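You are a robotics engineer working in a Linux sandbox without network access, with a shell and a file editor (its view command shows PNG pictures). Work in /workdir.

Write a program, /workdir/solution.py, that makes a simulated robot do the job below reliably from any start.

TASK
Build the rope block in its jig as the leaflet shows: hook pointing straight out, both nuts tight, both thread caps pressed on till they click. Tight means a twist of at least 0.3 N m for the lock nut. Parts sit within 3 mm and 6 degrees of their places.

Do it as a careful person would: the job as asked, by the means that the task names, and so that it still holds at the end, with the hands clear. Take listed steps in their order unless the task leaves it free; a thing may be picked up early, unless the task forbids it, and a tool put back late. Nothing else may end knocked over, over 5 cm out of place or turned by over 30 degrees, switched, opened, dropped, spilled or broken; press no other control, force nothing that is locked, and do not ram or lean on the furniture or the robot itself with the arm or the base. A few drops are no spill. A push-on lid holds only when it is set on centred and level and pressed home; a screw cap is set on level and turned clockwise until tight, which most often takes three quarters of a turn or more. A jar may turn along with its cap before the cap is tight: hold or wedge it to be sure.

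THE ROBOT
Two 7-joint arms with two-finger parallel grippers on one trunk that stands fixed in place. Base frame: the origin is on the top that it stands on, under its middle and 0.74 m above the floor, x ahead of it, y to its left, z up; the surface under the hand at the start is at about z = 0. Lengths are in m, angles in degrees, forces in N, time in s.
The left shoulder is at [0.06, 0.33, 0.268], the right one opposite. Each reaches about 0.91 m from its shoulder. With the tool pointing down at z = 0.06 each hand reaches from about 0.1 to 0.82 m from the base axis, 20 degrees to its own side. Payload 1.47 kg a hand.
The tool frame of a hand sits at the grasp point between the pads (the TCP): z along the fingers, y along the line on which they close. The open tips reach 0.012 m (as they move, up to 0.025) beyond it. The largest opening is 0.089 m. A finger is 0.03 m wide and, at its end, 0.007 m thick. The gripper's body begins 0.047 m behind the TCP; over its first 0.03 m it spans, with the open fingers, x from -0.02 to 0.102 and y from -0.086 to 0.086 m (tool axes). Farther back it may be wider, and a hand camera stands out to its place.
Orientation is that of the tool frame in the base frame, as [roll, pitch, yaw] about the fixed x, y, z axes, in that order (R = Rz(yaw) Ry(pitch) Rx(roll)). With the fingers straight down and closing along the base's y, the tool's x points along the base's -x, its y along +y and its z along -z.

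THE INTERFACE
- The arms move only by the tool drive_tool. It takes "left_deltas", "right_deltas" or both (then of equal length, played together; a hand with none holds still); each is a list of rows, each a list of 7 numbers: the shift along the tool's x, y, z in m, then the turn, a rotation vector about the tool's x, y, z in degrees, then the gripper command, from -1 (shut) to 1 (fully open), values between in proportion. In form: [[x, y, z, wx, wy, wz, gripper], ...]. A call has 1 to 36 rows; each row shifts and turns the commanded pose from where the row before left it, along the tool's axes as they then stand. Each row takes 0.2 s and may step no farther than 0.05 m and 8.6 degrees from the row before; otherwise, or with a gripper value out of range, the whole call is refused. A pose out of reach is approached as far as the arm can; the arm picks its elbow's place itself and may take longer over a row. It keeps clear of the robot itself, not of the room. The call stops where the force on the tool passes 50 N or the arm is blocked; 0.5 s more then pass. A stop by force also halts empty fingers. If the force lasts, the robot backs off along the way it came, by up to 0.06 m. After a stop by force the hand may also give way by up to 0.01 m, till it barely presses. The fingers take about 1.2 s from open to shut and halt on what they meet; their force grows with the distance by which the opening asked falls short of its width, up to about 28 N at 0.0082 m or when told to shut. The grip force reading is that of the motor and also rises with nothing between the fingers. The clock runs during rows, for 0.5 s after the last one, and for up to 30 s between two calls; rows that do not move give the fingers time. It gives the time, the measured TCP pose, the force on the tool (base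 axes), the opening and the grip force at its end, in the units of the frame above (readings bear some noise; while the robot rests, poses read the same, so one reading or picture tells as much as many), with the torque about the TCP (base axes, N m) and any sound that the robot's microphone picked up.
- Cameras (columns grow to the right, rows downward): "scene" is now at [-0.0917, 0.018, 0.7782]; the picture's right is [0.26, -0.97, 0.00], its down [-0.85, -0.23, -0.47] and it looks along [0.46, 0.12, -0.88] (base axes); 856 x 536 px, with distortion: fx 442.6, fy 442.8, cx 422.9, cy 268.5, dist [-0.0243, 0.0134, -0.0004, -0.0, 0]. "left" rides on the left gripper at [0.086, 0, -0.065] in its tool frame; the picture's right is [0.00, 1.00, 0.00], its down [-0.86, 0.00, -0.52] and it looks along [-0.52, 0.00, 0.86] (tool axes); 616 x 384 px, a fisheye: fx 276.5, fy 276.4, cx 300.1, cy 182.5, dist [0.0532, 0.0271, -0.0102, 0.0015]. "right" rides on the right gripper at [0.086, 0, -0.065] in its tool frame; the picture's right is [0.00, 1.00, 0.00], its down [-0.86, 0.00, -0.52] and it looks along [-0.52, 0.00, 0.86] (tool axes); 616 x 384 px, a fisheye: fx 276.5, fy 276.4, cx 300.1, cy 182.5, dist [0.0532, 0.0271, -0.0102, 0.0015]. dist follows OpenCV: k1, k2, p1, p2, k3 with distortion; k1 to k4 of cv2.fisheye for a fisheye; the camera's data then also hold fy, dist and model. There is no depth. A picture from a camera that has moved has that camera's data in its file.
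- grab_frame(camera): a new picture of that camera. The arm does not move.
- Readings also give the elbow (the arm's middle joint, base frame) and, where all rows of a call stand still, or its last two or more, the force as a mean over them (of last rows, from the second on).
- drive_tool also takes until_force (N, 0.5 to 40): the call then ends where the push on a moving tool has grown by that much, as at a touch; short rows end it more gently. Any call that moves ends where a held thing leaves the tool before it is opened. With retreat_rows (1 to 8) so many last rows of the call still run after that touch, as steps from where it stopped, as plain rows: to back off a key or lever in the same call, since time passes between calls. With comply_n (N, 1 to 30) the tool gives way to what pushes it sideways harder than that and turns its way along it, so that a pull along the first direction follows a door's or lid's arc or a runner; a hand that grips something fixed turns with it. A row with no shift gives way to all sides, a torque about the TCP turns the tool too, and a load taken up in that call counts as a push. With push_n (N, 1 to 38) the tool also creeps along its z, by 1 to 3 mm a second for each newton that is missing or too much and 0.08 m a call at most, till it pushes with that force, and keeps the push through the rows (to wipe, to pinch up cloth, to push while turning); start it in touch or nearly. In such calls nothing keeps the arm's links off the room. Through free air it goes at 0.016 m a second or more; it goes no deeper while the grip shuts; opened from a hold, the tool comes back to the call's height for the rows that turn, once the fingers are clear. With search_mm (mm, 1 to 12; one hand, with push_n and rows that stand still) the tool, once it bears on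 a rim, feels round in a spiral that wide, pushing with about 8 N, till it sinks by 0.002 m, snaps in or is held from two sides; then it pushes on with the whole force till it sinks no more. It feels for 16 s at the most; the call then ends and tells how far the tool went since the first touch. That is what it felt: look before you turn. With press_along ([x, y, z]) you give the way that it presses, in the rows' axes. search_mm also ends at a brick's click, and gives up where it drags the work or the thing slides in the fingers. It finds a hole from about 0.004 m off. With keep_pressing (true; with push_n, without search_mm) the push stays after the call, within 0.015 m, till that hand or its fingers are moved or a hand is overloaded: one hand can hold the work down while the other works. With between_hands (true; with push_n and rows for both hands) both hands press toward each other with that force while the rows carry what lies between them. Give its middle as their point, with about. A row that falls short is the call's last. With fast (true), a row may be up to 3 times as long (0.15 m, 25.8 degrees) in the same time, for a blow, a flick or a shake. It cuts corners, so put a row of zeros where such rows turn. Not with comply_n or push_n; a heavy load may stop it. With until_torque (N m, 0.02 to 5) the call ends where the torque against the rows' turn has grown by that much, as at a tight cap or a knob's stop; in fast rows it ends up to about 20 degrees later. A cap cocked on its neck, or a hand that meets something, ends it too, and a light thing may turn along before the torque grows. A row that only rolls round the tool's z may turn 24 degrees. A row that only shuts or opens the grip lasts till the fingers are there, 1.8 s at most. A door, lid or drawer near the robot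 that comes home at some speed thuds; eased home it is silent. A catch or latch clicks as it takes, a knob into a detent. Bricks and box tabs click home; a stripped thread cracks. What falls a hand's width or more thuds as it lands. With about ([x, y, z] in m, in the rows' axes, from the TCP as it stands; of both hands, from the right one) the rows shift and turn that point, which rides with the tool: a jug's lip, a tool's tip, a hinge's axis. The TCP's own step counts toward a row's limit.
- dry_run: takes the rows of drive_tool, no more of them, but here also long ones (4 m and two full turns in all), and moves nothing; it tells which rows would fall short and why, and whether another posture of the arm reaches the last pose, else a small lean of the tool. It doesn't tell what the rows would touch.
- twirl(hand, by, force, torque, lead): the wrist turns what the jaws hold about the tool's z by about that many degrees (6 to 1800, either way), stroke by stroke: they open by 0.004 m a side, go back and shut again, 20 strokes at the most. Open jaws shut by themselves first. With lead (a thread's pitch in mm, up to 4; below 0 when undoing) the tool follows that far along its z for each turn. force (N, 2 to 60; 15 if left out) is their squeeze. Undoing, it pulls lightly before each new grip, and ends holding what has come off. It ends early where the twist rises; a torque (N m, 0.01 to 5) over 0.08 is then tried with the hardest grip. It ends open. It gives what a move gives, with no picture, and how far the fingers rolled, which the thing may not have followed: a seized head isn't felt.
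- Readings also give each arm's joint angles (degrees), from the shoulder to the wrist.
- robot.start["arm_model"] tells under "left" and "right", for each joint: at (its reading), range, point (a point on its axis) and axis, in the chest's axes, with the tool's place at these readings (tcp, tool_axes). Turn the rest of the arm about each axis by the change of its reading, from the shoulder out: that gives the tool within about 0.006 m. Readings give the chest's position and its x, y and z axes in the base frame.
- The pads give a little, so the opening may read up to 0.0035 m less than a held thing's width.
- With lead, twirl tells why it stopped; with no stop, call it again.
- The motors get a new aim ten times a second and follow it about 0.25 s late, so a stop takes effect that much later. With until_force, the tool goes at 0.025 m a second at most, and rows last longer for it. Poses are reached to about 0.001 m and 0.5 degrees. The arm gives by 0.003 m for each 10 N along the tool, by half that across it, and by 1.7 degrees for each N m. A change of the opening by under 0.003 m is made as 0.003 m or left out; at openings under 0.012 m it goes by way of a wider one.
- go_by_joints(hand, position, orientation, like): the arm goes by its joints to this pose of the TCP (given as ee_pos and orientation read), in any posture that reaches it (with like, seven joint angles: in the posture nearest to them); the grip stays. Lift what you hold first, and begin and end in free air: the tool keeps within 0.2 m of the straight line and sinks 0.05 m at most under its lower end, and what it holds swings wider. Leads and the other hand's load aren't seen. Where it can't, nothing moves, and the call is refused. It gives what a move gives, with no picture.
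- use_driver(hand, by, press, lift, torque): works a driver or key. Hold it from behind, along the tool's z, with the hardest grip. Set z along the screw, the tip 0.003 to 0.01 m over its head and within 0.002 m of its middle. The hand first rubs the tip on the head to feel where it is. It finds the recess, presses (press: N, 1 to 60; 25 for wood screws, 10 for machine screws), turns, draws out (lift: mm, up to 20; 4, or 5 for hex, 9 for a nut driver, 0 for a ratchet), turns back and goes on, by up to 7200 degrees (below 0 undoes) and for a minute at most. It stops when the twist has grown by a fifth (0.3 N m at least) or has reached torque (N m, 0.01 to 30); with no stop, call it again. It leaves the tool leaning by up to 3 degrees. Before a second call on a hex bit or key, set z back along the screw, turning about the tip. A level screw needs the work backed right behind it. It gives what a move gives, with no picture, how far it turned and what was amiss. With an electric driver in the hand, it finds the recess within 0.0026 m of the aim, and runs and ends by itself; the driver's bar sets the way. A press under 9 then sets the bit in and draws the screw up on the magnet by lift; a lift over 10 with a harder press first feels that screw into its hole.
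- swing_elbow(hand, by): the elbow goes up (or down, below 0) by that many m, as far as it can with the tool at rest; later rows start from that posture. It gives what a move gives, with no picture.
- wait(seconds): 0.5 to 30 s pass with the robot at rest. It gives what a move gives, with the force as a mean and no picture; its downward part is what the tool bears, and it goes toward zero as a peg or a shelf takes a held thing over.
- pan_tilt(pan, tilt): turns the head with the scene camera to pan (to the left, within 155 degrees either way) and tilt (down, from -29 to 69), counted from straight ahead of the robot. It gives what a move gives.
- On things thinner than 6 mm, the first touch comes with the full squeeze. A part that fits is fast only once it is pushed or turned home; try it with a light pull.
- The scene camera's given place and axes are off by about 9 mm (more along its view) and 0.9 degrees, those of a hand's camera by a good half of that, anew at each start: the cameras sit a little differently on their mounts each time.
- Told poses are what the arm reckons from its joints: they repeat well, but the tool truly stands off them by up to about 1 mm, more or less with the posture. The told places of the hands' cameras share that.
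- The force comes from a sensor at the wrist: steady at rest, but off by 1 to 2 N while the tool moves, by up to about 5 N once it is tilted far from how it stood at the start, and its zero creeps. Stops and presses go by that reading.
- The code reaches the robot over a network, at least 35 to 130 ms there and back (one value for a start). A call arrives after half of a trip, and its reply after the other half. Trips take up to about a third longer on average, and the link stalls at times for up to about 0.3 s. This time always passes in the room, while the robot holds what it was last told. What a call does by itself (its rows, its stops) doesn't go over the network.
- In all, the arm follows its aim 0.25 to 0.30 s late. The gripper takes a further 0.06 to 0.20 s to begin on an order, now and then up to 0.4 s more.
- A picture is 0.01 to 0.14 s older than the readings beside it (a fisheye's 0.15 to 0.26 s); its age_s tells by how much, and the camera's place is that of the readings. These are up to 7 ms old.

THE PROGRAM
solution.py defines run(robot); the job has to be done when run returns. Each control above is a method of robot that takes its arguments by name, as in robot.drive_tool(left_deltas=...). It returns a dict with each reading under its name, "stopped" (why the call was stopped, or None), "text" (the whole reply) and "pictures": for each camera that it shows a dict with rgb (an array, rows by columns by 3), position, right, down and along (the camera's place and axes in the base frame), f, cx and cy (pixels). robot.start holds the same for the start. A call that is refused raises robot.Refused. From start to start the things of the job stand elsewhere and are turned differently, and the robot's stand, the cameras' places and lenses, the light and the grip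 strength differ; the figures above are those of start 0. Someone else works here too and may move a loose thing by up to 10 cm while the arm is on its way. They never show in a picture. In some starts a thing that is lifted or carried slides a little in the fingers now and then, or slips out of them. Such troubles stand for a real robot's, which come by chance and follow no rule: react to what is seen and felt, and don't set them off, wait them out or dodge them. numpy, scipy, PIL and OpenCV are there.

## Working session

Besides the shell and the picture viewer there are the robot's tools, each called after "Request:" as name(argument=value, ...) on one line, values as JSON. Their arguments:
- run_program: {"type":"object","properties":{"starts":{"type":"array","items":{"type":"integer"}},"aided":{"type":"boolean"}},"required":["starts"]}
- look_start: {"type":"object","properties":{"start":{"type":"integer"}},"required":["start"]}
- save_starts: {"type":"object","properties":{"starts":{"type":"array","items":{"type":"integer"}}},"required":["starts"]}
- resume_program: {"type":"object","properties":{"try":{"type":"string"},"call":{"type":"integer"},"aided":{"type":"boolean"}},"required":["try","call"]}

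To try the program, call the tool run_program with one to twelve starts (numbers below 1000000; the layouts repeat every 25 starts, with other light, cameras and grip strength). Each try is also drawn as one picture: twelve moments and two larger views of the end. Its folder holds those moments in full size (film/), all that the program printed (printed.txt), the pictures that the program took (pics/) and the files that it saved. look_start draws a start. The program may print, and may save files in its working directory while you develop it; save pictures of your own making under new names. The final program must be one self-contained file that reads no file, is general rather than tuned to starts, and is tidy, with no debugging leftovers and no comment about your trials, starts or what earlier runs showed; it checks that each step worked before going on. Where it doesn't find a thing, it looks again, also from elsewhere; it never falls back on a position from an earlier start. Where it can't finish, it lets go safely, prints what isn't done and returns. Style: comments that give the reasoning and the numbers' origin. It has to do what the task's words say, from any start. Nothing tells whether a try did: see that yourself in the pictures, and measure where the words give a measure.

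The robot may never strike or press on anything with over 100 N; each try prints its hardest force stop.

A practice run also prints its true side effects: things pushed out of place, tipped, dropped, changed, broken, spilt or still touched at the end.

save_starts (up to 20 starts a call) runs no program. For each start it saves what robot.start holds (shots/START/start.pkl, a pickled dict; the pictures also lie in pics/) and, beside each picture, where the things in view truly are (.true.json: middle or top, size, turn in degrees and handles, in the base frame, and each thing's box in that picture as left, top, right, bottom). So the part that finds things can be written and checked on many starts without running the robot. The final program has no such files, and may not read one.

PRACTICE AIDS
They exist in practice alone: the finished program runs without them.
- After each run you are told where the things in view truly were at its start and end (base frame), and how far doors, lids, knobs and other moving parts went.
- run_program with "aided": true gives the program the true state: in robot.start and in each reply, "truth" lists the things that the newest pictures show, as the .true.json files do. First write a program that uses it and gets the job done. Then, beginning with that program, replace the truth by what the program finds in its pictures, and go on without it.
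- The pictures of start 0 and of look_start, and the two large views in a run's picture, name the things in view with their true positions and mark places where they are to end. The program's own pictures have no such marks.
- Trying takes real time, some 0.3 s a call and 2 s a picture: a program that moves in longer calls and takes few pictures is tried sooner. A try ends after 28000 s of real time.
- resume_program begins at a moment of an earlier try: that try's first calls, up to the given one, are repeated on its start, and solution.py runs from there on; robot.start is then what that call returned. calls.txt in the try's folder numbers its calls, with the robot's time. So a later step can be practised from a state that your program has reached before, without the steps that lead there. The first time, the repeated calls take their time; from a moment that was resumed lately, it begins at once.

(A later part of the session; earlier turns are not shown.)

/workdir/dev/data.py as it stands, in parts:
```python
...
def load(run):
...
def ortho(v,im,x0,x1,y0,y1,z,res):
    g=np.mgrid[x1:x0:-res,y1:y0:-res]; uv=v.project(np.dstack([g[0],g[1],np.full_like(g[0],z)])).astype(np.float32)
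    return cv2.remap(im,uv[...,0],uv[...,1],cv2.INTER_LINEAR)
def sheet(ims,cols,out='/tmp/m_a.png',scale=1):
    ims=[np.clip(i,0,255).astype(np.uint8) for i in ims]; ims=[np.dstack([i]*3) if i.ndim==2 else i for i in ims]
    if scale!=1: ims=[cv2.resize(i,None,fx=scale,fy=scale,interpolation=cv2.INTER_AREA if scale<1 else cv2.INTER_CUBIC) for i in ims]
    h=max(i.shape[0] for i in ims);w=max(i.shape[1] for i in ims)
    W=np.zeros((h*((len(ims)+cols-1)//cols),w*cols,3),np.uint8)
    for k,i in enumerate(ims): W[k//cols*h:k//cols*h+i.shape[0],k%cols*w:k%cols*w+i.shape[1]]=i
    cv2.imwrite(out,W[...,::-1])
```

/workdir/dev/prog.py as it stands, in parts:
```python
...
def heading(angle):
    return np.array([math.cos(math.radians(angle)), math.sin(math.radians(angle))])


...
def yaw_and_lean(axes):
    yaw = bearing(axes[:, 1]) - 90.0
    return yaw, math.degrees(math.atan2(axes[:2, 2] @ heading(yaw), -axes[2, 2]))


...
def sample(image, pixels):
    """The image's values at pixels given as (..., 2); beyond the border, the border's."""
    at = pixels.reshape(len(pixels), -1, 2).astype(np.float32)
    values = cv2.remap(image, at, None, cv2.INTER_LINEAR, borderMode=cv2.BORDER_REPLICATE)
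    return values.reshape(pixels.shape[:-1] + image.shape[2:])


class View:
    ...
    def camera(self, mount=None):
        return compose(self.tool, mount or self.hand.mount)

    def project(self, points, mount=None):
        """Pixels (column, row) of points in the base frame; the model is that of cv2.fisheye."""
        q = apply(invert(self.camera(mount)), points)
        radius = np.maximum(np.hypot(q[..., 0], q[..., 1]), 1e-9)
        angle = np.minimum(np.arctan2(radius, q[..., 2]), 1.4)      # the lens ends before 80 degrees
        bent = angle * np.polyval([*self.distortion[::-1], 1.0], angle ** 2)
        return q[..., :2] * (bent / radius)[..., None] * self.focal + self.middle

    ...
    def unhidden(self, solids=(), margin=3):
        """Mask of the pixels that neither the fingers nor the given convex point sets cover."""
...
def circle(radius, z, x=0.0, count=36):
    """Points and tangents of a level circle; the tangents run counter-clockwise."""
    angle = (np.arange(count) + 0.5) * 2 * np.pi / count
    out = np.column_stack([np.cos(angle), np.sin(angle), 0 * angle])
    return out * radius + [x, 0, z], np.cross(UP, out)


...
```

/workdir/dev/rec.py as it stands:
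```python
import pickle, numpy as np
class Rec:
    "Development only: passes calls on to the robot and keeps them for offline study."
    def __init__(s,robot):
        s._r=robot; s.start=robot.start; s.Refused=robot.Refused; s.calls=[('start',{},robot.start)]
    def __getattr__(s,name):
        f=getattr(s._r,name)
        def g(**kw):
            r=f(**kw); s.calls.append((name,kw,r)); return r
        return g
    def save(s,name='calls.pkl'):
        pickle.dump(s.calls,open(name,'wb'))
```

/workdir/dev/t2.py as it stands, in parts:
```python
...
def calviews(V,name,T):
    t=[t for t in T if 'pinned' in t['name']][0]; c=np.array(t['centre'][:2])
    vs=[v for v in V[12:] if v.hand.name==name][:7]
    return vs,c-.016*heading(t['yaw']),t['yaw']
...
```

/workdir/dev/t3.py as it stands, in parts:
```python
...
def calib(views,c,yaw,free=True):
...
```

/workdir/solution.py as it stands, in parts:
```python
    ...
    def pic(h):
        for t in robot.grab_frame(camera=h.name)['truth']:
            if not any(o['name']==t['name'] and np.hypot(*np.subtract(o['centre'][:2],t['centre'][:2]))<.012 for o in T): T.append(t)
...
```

```bash
cd /workdir; cat dev/lay.py dev/t2.py dev/stack1.py dev/lib1.py; ls runs shots | head -80; ls start0/pics
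```

```text
import json,glob,numpy as np
def layout(L):
    out=[]
    for d in sorted(glob.glob('/workdir/shots/*'),key=lambda d:int(d.split('/')[-1])):
        if int(d.split('/')[-1])%25!=L: continue
        for c in ('scene','left','right'):
            T=json.load(open(f'{d}/pics/000_{c}.true.json')); T=T if isinstance(T,list) else T.get('things',T)
            for t in T:
                if not any(o['name']==t['name'] and np.hypot(*np.subtract(o['centre'][:2],t['centre'][:2]))<.012 for o in out): out.append(t)
    return out
if __name__=='__main__':
    import cv2
    S=300; W=np.full((5*300,5*380,3),255,np.uint8)
    col={'rope s':(120,120,120),'black ':(0,0,0),'brass ':(0,120,160),'lock n':(255,0,0),'thread':(0,120,255),'liftin':(0,220,220)}
    for L in range(25):
        ox,oy=L%5*380+190,L//5*300+285
        px=lambda p:(int(ox-p[1]*S),int(oy-p[0]*S))
        T=layout(L); cv2.putText(W,f'{L} ({len(T)})',(ox-185,oy-265),0,.6,(0,0,0))
        for y,r in ((.33,.05),(-.33,.05),(0,.04)): cv2.circle(W,px((.06 if y else 0,y)),int(r*S),(200,200,200),2)
        for t in T:
            n=t['name'][:6];c=np.array(t['centre'][:2]);a=np.radians(t['yaw']);u=np.array([np.cos(a),np.sin(a)]);v=np.array([-u[1],u[0]])
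            def box(u0,u1,v0,v1,k): cv2.polylines(W,[np.array([px(c+i*u+j*v) for i,j in((u0,v0),(u1,v0),(u1,v1),(u0,v1))])],True,k,1)
            if n=='liftin': box(-.049,.049,-.027,.027,col[n])
            elif n in col: cv2.circle(W,px(c),int(S*(.028 if n=='rope s' else .011)),col[n],-1)
            elif n=='pinned': box(-.067,.111,-.05,.05,(0,0,255))
            elif n in('divide','top ch'): box(-.045,.045,-.029,.029,(0,0,200))
            elif n=='block ': box(-.21,.21,-.0965,.0965,(0,150,0))
            elif n=='blue b': box(-.045,.045,-.02,.02,(255,0,0))
        cv2.rectangle(W,(ox-190,oy-285),(ox+190,oy+15),(0,0,0))
    cv2.imwrite('/tmp/m_a.png',W)
    print([t for t in layout(1) if 'leaf' in t['name'] or 'spanner' in t['name']])
from data import *
import time
def calib(views,c,yaw,grow=0,windows=(10,6,3,1.5,1)):
    h=views[0].hand; m0=h.mount
    edge=polygon(teardrop(grow),.012,.002)
    def place(x): return flat_pose(c+x[6:8],0,yaw+x[8]),compose(m0,(x[:3],Rotation.from_rotvec(x[3:6],degrees=True).as_matrix()))
    masks=[v.unhidden(margin=12) for v in views]
    x,q=fit_edges(views,masks,lambda eye:edge,place,[.005]*3+[1]*3+[.01,.01,5],windows)
    return x,q,place(x)
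def calviews(V,name,T):
    t=[t for t in T if 'pinned' in t['name']][0]; c=np.array(t['centre'][:2])
    vs=[v for v in V[12:] if v.hand.name==name][:7]
    return vs,c-.016*heading(t['yaw']),t['yaw']
if __name__=='__main__':
  ims=[]
  for run in ('100','102','109','120','121','107'):
    H,V,T=load('019_start'+run)
    for n in H:
        vs,c,yaw=calviews(V,n,T); t0=time.time()
        x,q,(pose,mount)=calib(vs,c,yaw,.0007)
        print(run,n,np.round(x[:3]*1e3,1),x[3:6].round(2),np.round(x[6:8]*1e3,2),x[8].round(2),round(q,2),round(time.time()-t0,1))
        if run in('100','107'):
          for v in vs[1:6]:
            g=np.mgrid[.07:-.04:-.0003,.04:-.04:-.0003]; uv=v.project(apply(pose,np.dstack([g[0],g[1],0*g[0]+.012])),mount)
            im=cv2.remap(v.pic['rgb'],uv.astype(np.float32),None,cv2.INTER_CUBIC)
            for p in polygon(teardrop(),0,.003)[0]: cv2.circle(im,(int((.04-p[1])/.0003),int((.07-p[0])/.0003)),1,(0,255,255),-1)
            ims.append(im)
  sheet(ims,7)
import sys; sys.path.insert(0,'/workdir/dev')
from lib1 import *
from rec import Rec
def run(robot):
    robot=Rec(robot)
    try: go(robot)
    finally: robot.save()
def go(robot):
    L,R=H(robot,'left'),H(robot,'right')
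    A=np.array([.3001,-.0297]);B=np.array([.3001,-.0757])
    park={'left':[.38,.33,.25],'right':[.38,-.33,.25]}
    def do(h,xy,yaw,w,z0,grip_z,pin,seat,yaw2,tag,uv=(0,0)):
        print('==',tag)
        h.travel([*xy,.17],yaw,w=w+.016)
        if tag in ('spacer','sheave','bush'):
            c=min((t['centre'][:2] for t in h.pic()['truth'] if tag in t['name']),key=lambda c:np.hypot(c[0]-xy[0],c[1]-xy[1]))
            if np.hypot(c[0]-xy[0],c[1]-xy[1])>.002: print('MOVED',c); h.travel([*c,.17],yaw); xy=c
        h.move([*xy,z0+grip_z+tip(w)],down(yaw),step=.025,rest=1,quiet=True)
        h.move(w=0,rest=1,tag='grip'); h.pic()
        zt=.096+grip_z+tip(w)
        h.z(zt+.02,step=.025,quiet=True)
        h.travel([*pin,zt+.02],yaw2,rest=2); h.settle()
        h.move([*pin,zt+.004],down(yaw2),rest=2,tag='above'); r=h.pic()
        if tag=='hook': near(r,pin,.1)
        zs=seat+grip_z+tip(w)
        h.z(zs-.002,step=.005,until_force=4,tag='insert')
        for k in range(12):
            if h.p[2]<max(zs,.05)+.002: break
            rr=.0009*(1+k//6); an=k*np.pi/3*5
            q=np.array(pin)+rr*np.array([np.cos(an),np.sin(an)])
            h.move([*q,h.p[2]+.0015],down(yaw2),quiet=True)
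            h.z(zs-.002,step=.003,until_force=3,tag='peck')
        h.move(w=w+.010,rest=1,quiet=True)
        h.z(.16,rest=2,quiet=True); h.settle(); r=h.pic(); return r
    L.home(park['left'],90); R.home(park['right'],-90)
    do(R,[.401,-.113],-90,.022,0,.006,B,.012,-90,'spacer')
    do(R,[.235,.108],-90,.056,0,.002,A,.012,-90,'sheave')
    do(R,[.25,-.307],-90,.058,.014,0,A,.028,-90,'divider')
    R.home(park['right'],-90)
    do(L,[.378,.308],90,.019,0,.004,B,.032,90,'bush')
    do(L,[.325,.227],90,.056,0,.002,A,.032,90,'sheave')
    L.home(park['left'],90)
    t=[t for t in R.pic('scene')['truth'] if 'lifting' in t['name']][0]; print(t)
    c,s=np.cos(np.radians(t['yaw'])),np.sin(np.radians(t['yaw']))
    g=np.array(t['centre'][:2])+np.array([[c,-s],[s,c]])@[.018,0]
    R.travel([*g,.13],t['yaw'],w=.089)
    near(do(R,g,t['yaw'],.054,0,.002,B+[-.0002,-.0517],.032,-88.3,'hook'),A)
    do(R,[.34,-.307],-90,.058,.014,0,A,.048,-90,'divider')
    R.home(park['right'],-90)
    do(L,[.463,.296],90,.022,0,.004,B,.052,90,'spacer')
    do(L,[.286,.375],90,.056,0,.002,A,.052,90,'sheave')
    L.home(park['left'],90)
    near(do(R,[.43,-.307],-90,.058,.014,0,A,.068,-90,'top'),A)
    R.travel([.466,-.237,.17],-90,w=.04,rest=2); R.pic()
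import numpy as np, math
from scipy.spatial.transform import Rotation as Rot
from lib0 import down
def tip(w): return np.interp(w,[0,.011,.022,.033,.045,.056,.067,.089],[.025,.0255,.0254,.025,.024,.022,.0198,.0124])
class H:
    def __init__(s,robot,name,g=1.0):
        s.r=robot;s.n=name;s.last=robot.start;s.g=g;s.sync()
    def meas(s): return np.array(s.last[s.n+'_ee_pos'],float),Rot.from_euler('xyz',s.last[s.n+'_orientation'],degrees=True).as_matrix()
    def sync(s): s.p,s.R=s.meas()
    def yaw(s): return math.degrees(math.atan2(-s.R[1,0],-s.R[0,0]))
    def show(s,tag=''):
        l=s.last;n=s.n
        print(f"{n[0]} {tag} t={l['time']} p={l[n+'_ee_pos']} o={l[n+'_orientation']} F={l[n+'_ft_force']} M={l[n+'_moment']} w={l[n+'_grip_width']} gf={l[n+'_gripper_force']}",(l["stopped"] or "")[:32],{k:v for k,v in l.items() if not k.startswith(("stopped","left_",'right_','chest','head','left joints','right joints')) and k not in('text','time','stopped','pictures','truth')})
    def move(s,p=None,R=None,w=None,step=.04,ang=8,rest=0,tag='',quiet=False,**kw):
        p=s.p if p is None else np.array(p,float); R=s.R if R is None else R
        if w is not None: s.g=float(np.clip(w/.0445-1,-1,1))
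        rv=Rot.from_matrix(s.R.T@R).as_rotvec(degrees=True)
        n=max(1,math.ceil(np.linalg.norm(p-s.p)/step),math.ceil(np.linalg.norm(rv)/ang)); rows=[];Rc=s.R
        for i in range(n):
            rows.append([*map(float,Rc.T@(p-s.p)/n),*map(float,rv/n),s.g]); Rc=Rc@Rot.from_rotvec(rv/n,degrees=True).as_matrix()
        rows+=[[0,0,0,0,0,0,s.g]]*rest
        while rows:
            s.last=s.r.drive_tool(**{s.n+'_deltas':rows[:36]},**kw); rows=rows[36:]
            if s.last['stopped']: break
        s.p,s.R=p,R
        if s.last['stopped'] or 'push_n' in kw or 'comply_n' in kw: s.sync()
        if not quiet or s.last['stopped']: s.show(tag)
    def z(s,z,**kw): s.move([*s.p[:2],z],**kw)
    def call(s,name,**kw):
        s.last=getattr(s.r,name)(**kw); s.show(name); s.sync()
    def pic(s,cam=None):
        r=s.r.grab_frame(camera=cam or s.n); return r
def near(r,c,rad=.12):
    for t in r.get('truth',[]):
        if np.hypot(t['centre'][0]-c[0],t['centre'][1]-c[1])<rad: print('      T',t['name'],t['centre'],t['yaw'],t['tilt'],t['foot_top_z'])
def wrap(a): return (a+180)%360-180
def travel(s,p,yaw,w=None,rest=0,tag='travel',quiet=True):
    sg=1 if s.n=='left' else -1; sh=np.array([.06,.33*sg]); p=np.array(p,float)
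    if w is not None: s.g=float(np.clip(w/.0445-1,-1,1))
    pol=lambda q:(np.hypot(*(q[:2]-sh)),math.degrees(math.atan2(q[1]-sh[1],q[0]-sh[0])))
    (r0,a0),(r1,a1)=pol(s.p),pol(p); y0=s.yaw()
    tau0=sg*s.last[s.n+'_joint angles'][6]
    dy=wrap(tau0+(yaw-y0)-(a1-a0))-tau0+(a1-a0)
    n=max(1,math.ceil(abs(dy)/8),math.ceil(np.linalg.norm([r1-r0,max(r0,r1)*math.radians(a1-a0),p[2]-s.p[2]])/.035))
    rows=[];pc,Rc=s.p,s.R
    for i in range(1,n+1):
        u=i/n;r=r0+u*(r1-r0);a=math.radians(a0+u*(a1-a0));q=np.array([sh[0]+r*math.cos(a),sh[1]+r*math.sin(a),s.p[2]+u*(p[2]-s.p[2])]);Q=down(y0+u*dy)
        rows.append([*map(float,Rc.T@(q-pc)),*map(float,Rot.from_matrix(Rc.T@Q).as_rotvec(degrees=True)),s.g]);pc,Rc=q,Q
    rows+=[[0,0,0,0,0,0,s.g]]*rest
    while rows:
        s.last=s.r.drive_tool(**{s.n+'_deltas':rows[:36]}); rows=rows[36:]
    s.p,s.R=pc,Rc
    if np.linalg.norm(s.meas()[0]-s.p)>.003: print('SHORT',s.last['text']); s.sync()
    print('   J',s.last[s.n+'_joint angles'])
    if not quiet: s.show(tag)
H.travel=travel
def home(s,p,yaw):
    sg=1 if s.n=='left' else -1
    a=math.degrees(math.atan2(p[1]-.33*sg,p[0]-.06)); tau=wrap(yaw-a-180)
    t0=s.last['time']
    s.last=s.r.go_by_joints(hand=s.n,position=list(p),orientation=[180.,0.,wrap(yaw+180.)],like=[-sg*a,-25,0,135,0,70,sg*tau])
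    print('   home',s.n,round(s.last['time']-t0,1),s.last[s.n+'_joint angles'],s.last[s.n+'_ee_pos'],s.last[s.n+'_orientation'],s.last['stopped'])
    s.p=np.array(p,float); s.R=down(yaw)
H.home=home
def settle(s):
    p,R=s.meas()
    if np.linalg.norm(p-s.p)>.0008 or Rot.from_matrix(R.T@s.R).magnitude()>.005: print('   resync',np.round((p-s.p)*1e3,1)); s.sync()
H.settle=settle
runs:
003_start2
004_start1
005_start1
006_start1
007_start1
008_start1
009_start1
010_start1
011_start1
012_start1
013_start1
014_start1
015_start1
016_start1
018_start12
019_start100
019_start102
019_start107
019_start109
019_start120
019_start121

shots:
0
1
10
1005
104
11
12
13
14
15
16
17
18
19
2
20
2006
21
22
23
24
25
26
27
3
30007
34
4
400008
41
5
500010
53
6
7
8
9
000_left.json
000_left.png
000_right.json
000_right.png
000_scene.json
000_scene.png
```

View /workdir/start0/pics/000_scene.png

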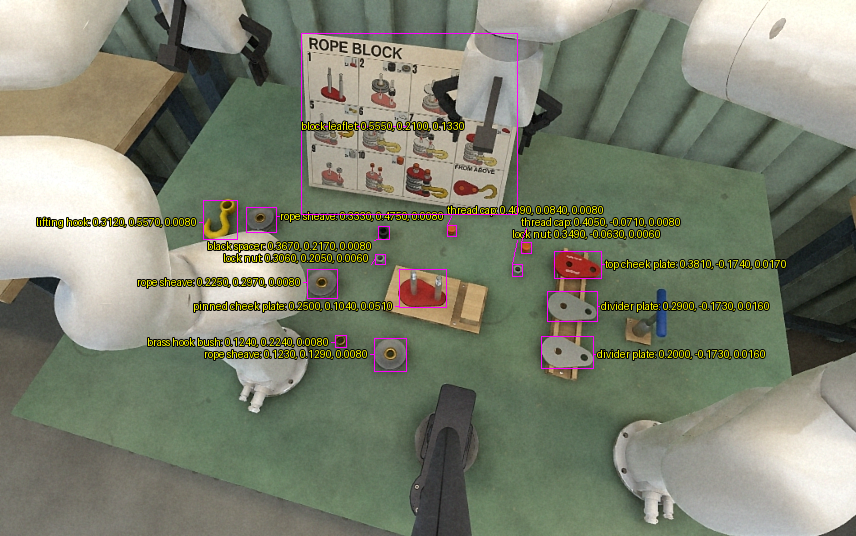

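```bash
cd /workdir/dev; python3 lay.py; nproc; free -g | head -2; python3 -c "import scipy,cv2,numpy;print(scipy.__version__,cv2.__version__,numpy.__version__)"
```

```text
[{'name': 'block leaflet', 'centre': [0.627, -0.119, 0.133], 'size': [0.42, 0.193, 0.265], 'yaw': -90.0, 'tilt': 0, 'foot_top_z': [0.0, 0.265], 'box': [417, 57, 633, 210]}]
2
               total        used        free      shared  buff/cache   available
Mem:               3           0           3           0           0           3
1.16.1 4.12.0 2.3.5
```

View /tmp/m_a.png

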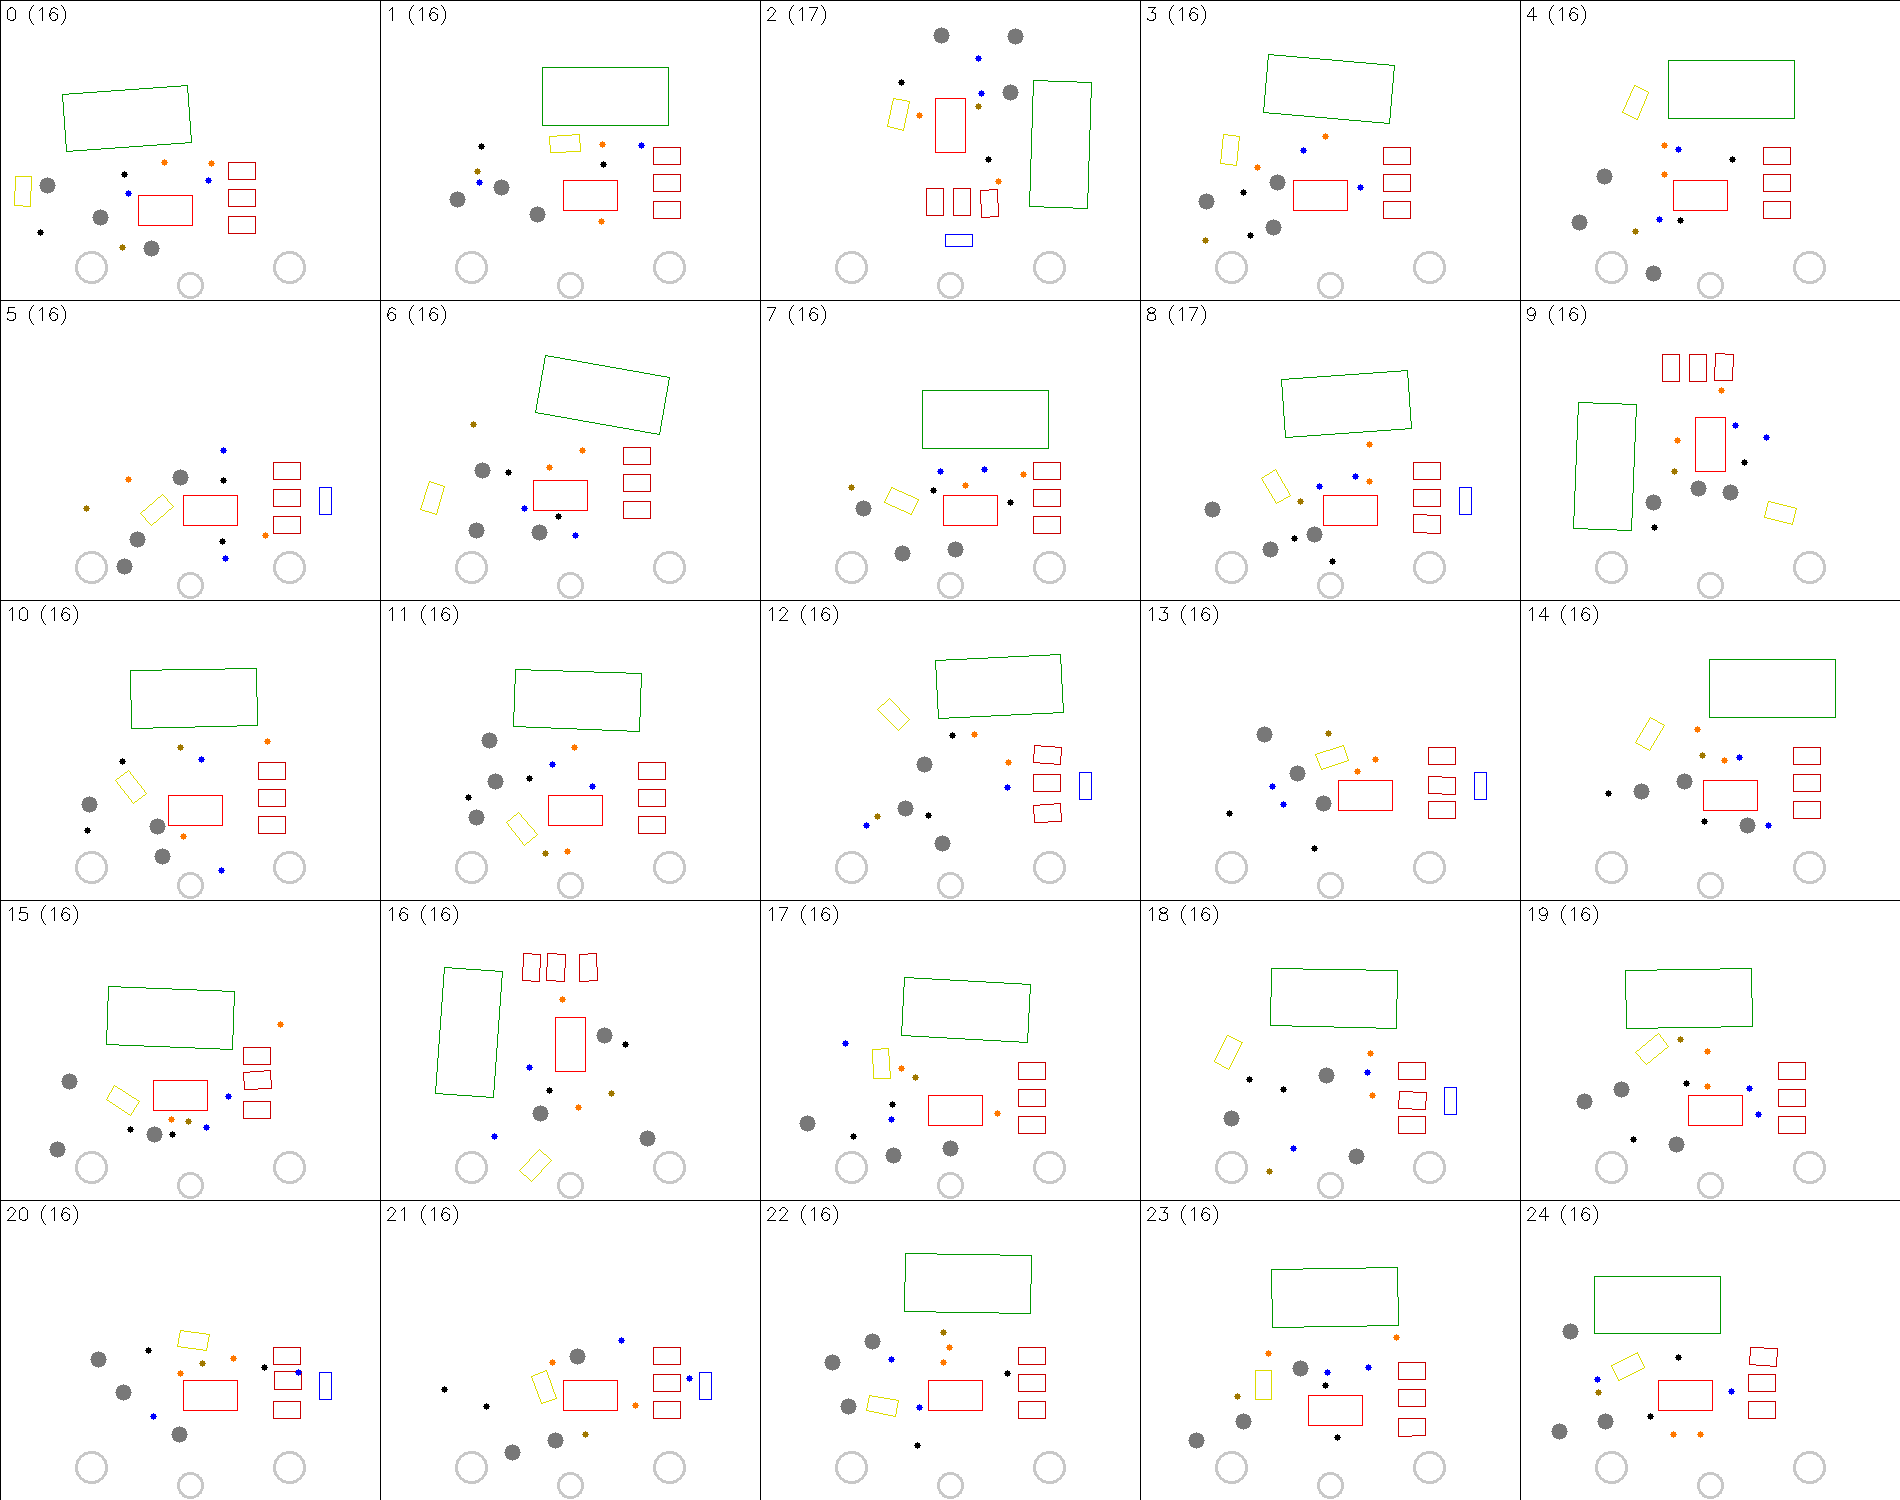

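```bash
cd /workdir/dev; cat > t4.py <<'E'
from data import *
ims=[]
for run,k in (('100',3),('102',4),('109',9),('120',8),('121',4),('107',3)):
    H,V,T=load('019_start'+run)
    v=V[k]; c=v.camera()[0][:2]+.08*heading(yaw_and_lean(v.tool[1])[0])
    ims.append(ortho(v,v.tone*110*(0.5+0.5*v.unhidden()[...,None]),c[0]-.3,c[0]+.3,c[1]-.36,c[1]+.36,.015,.00115))
sheet(ims,3)
E
python3 t4.py
```

```text
(no output)
```

View /tmp/m_a.png

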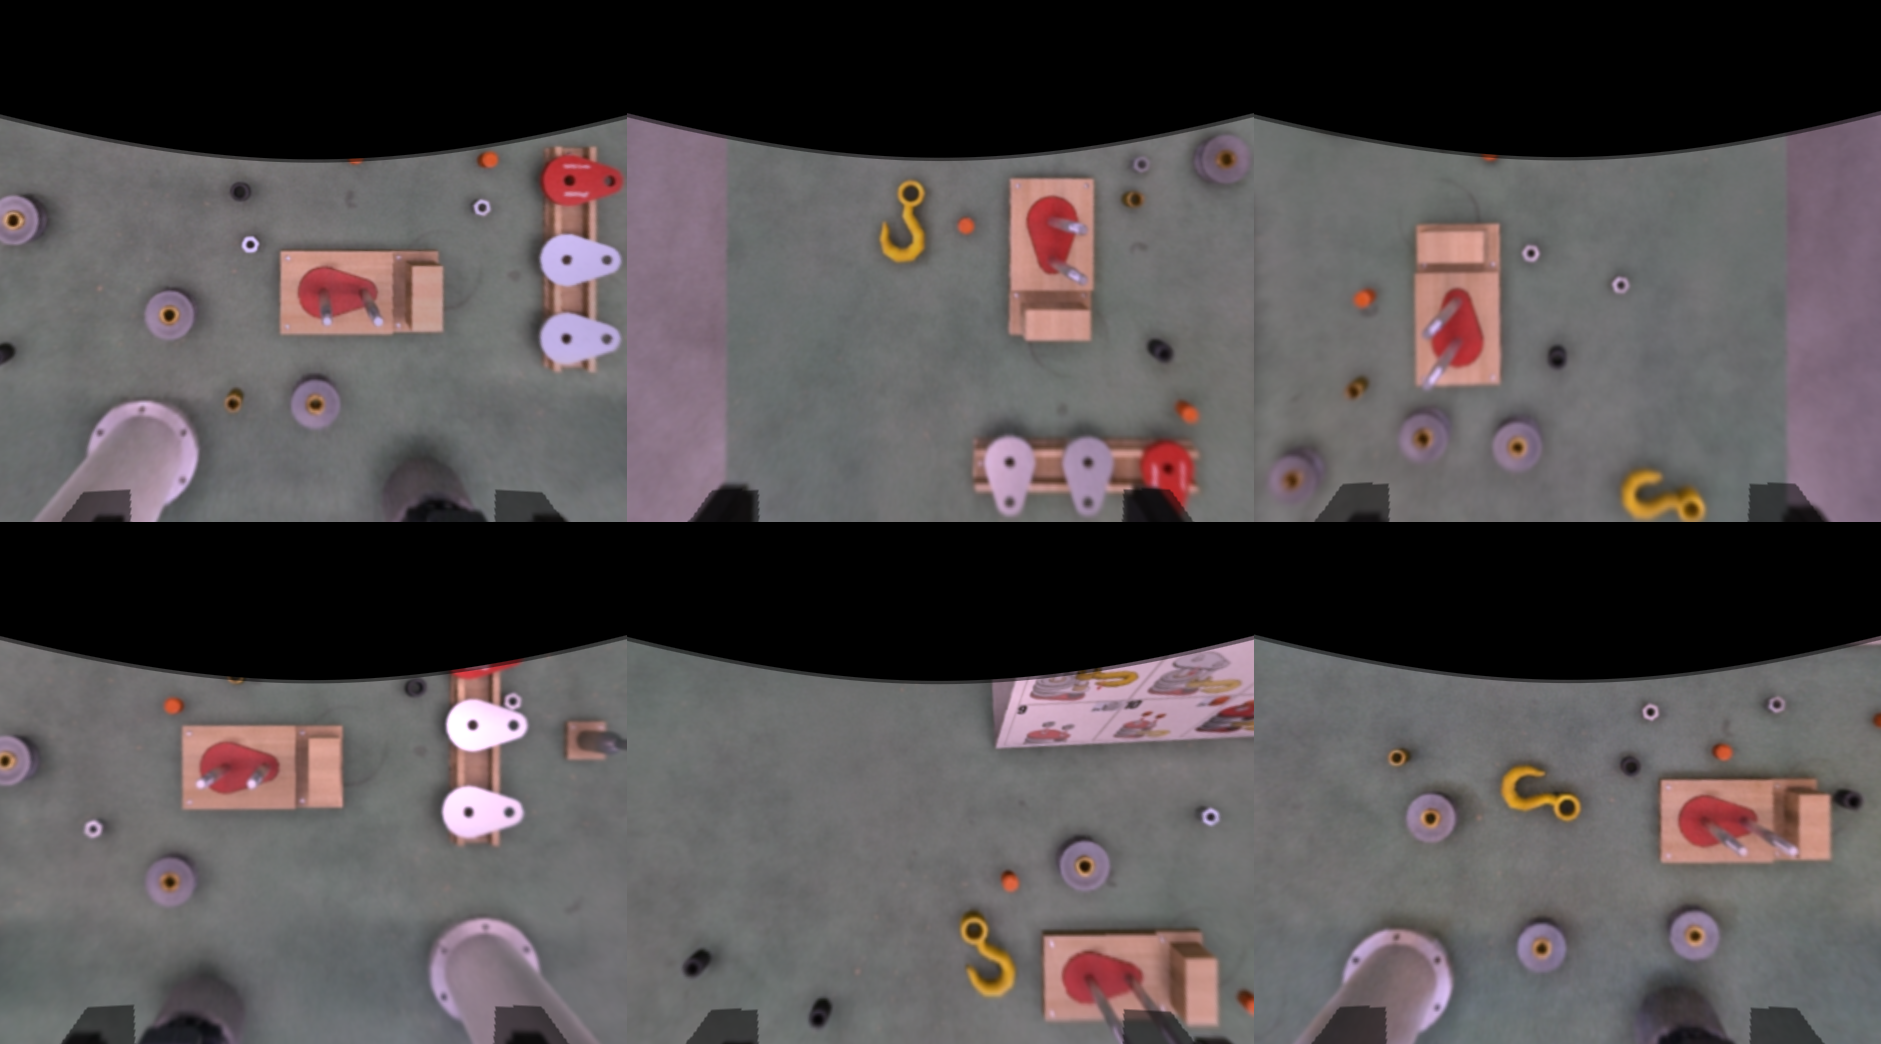

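```bash
cd /workdir/dev; cat >> data.py <<'E'
def calibrated(run):
    from t3 import calib
    from t2 import calviews
    H,V,T=load(run)
    for n in H:
        vs,c,yaw=calviews(V,n,T); H[n].told=H[n].mount
        H[n].mount=calib(vs,c,yaw,False)[3][1]
    return H,V,T
E
cat > t5.py <<'E'
from data import *
from collections import defaultdict
S=defaultdict(list)
spec={'rope s':[('sheave',.02,.016),('sh_brass',.0085,.016),('sh_hole',.002,.016),('sh_out',.036,.016)],'black ':[('black',.008,.016),('sp_out',.02,.016)],'brass ':[('bush',.008,.016),('bu_hole',.002,.016),('bu_out',.018,.016)],'lock n':[('nut',.007,.012),('nut_hole',.001,.012),('nut_out',.017,.012)],'thread':[('cap',.004,.015)],'divide':[('div',.015,.018)],'top ch':[('top',.014,.02)],'pinned':[('pinned',.018,.012),('wood',.04,.012)],'liftin':[('hook',.0125,.015)]}
for run in ('100','102','109','120','121','107'):
    H,V,T=calibrated('019_start'+run)
    for k,v in enumerate(V):
        m=v.unhidden(); eye=v.camera()[0]
        for t in v.truth:
            c=np.array(t['centre'][:2]); n=t['name'][:6]
            if n in('divide','top ch','pinned'): c=c-.016*heading(t['yaw'])
            if n=='liftin': c=c-.0337*heading(t['yaw'])
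            if np.linalg.norm(c-eye[:2])>eye[2]*1.0: continue
            for name,r,z in spec.get(n,[]):
                p=v.project(circle(r,z)[0]+[*c,0])
                if sample(m,p).min()<1: continue
                q=np.log(sample(v.tone,p)); q=np.median(q,0)
                S[name,'far' if eye[2]>.3 else 'near'].append([q[1],q[0]-q[1],q[2]-q[1],q[0]])
for k in sorted(S):
    a=np.array(S[k]); print(f'{k[0]:9s}{k[1]:5s}{len(a):4d}',*[str(np.percentile(a[:,i],[3,50,97]).round(2)).ljust(20) for i in range(3)])
E
python3 t5.py
```

```text
black    far    69 [-0.93 -0.81 -0.7 ]  [0.09 0.13 0.16]     [0.1  0.14 0.18]    
black    near   52 [-0.97 -0.78 -0.54]  [0.13 0.16 0.19]     [0.14 0.18 0.21]    
bu_hole  far    33 [-1.61 -1.22 -0.92]  [0.13 0.44 0.62]     [-1.46 -1.08 -0.1 ] 
bu_hole  near   52 [-1.52 -1.17 -0.93]  [0.08 0.4  0.57]     [-1.41 -0.93 -0.03] 
bu_out   far    32 [-0.11 -0.05 -0.01]  [-0.01  0.02  0.03]  [-0.02 -0.    0.01] 
bu_out   near   48 [-0.11 -0.03  0.02]  [-0.01  0.01  0.03]  [-0.01  0.    0.03] 
bush     far    33 [-0.31 -0.12  0.03]  [0.22 0.26 0.3 ]     [-0.38 -0.32 -0.21] 
bush     near   49 [-0.28 -0.1   0.15]  [0.26 0.31 0.36]     [-0.53 -0.45 -0.36] 
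cap      far    91 [-0.29 -0.2  -0.12]  [0.71 0.83 0.9 ]     [-0.73 -0.52 -0.38] 
cap      near   95 [-0.29 -0.21 -0.08]  [0.77 0.9  0.94]     [-0.91 -0.73 -0.4 ] 
div      far    57 [0.21 0.58 0.78]     [0.03 0.13 0.18]     [0.16 0.21 0.26]    
div      near   34 [0.36 0.63 0.84]     [0.08 0.14 0.19]     [0.18 0.2  0.26]    
hook     far    33 [0.13 0.26 0.42]     [0.22 0.29 0.32]     [-1.02 -0.86 -0.72] 
hook     near   34 [0.14 0.35 0.48]     [0.3  0.32 0.34]     [-1.65 -1.27 -0.96] 
nut      far    74 [-0.02  0.27  0.57]  [0.08 0.11 0.16]     [0.11 0.18 0.24]    
nut      near   86 [0.01 0.23 0.72]     [0.07 0.12 0.16]     [0.11 0.17 0.25]    
nut_hole far    75 [-1.27 -0.8  -0.24]  [0.06 0.15 0.22]     [-0.1   0.09  0.23] 
nut_hole near   89 [-1.43 -0.82 -0.58]  [0.03 0.15 0.21]     [-0.08  0.09  0.17] 
nut_out  far    69 [-0.12 -0.06 -0.01]  [-0.02  0.01  0.04]  [-0.02 -0.    0.02] 
nut_out  near   80 [-0.08 -0.04  0.01]  [-0.02  0.    0.03]  [-0.03  0.    0.03] 
pinned   far    27 [-0.85 -0.62 -0.39]  [0.67 1.02 1.26]     [0.05 0.11 0.14]    
pinned   near   84 [-0.85 -0.69 -0.49]  [0.91 1.1  1.27]     [0.08 0.11 0.14]    
sh_brass far    76 [-0.36 -0.    0.24]  [0.25 0.32 0.36]     [-0.39 -0.3  -0.22] 
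sh_brass near   76 [-0.3   0.1   0.43]  [0.29 0.35 0.4 ]     [-0.73 -0.47 -0.37] 
sh_hole  far    78 [-1.81 -1.21 -0.99]  [0.14 0.5  0.68]     [-1.59 -1.03 -0.16] 
sh_hole  near   83 [-1.65 -1.22 -0.82]  [0.07 0.49 0.61]     [-1.35 -1.13 -0.1 ] 
sh_out   far    70 [-0.18 -0.1  -0.04]  [-0.01  0.01  0.03]  [-0.02  0.    0.02] 
sh_out   near   53 [-0.15 -0.06 -0.01]  [-0.01  0.01  0.04]  [-0.    0.01  0.05] 
sheave   far    74 [-0.15  0.06  0.12]  [0.13 0.15 0.17]     [0.16 0.19 0.22]    
sheave   near   68 [-0.1   0.07  0.18]  [0.13 0.15 0.16]     [0.17 0.19 0.22]    
sp_out   far    66 [-0.15 -0.06 -0.01]  [-0.01  0.01  0.04]  [-0.05 -0.    0.01] 
sp_out   near   45 [-0.06 -0.02  0.02]  [-0.01  0.01  0.03]  [-0.05  0.    0.04] 
top      far    34 [-0.93 -0.66 -0.48]  [1.08 1.21 1.45]     [0.05 0.09 0.15]    
top      near   12 [-1.03 -0.8  -0.53]  [1.23 1.39 1.49]     [0.04 0.09 0.11]    
wood     far    22 [0.23 0.27 0.3 ]     [0.3  0.32 0.33]     [-0.1  -0.09 -0.07] 
wood     near   84 [0.22 0.28 0.33]     [0.29 0.31 0.33]     [-0.11 -0.09 -0.06] 
```

```bash
cd /workdir/dev; cat > t6.py <<'E'
from data import *
ims={}
for run in ('100','120','107'):
    H,V,T=calibrated('019_start'+run)
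    for v in V[12:]:
        if v.tool[0][2]>.13: continue
        yaw=yaw_and_lean(v.tool[1])[0]; q=v.tool[0][:2]-.03*heading(yaw)
        t=min(v.truth,key=lambda t:np.linalg.norm(q-t['centre'][:2]))
        if np.linalg.norm(q-t['centre'][:2])>.005: continue
        n=t['name'][:6]; s={'rope s':2.4,'liftin':1.5,'divide':1.6,'top ch':1.6}.get(n,6)
        u,w=v.project(np.array(t['centre']))
        M=np.array([[s,0,155-s*u],[0,s,155-s*w]]); ims.setdefault(n,[]).append(cv2.warpAffine(v.pic['rgb'],M,(310,310),flags=cv2.INTER_CUBIC))
o=[]
for n in ims: o+=(ims[n][::max(1,len(ims[n])//3)]*3)[:3]
sheet(o,6)
E
python3 t6.py
```

```text
(no output)
```

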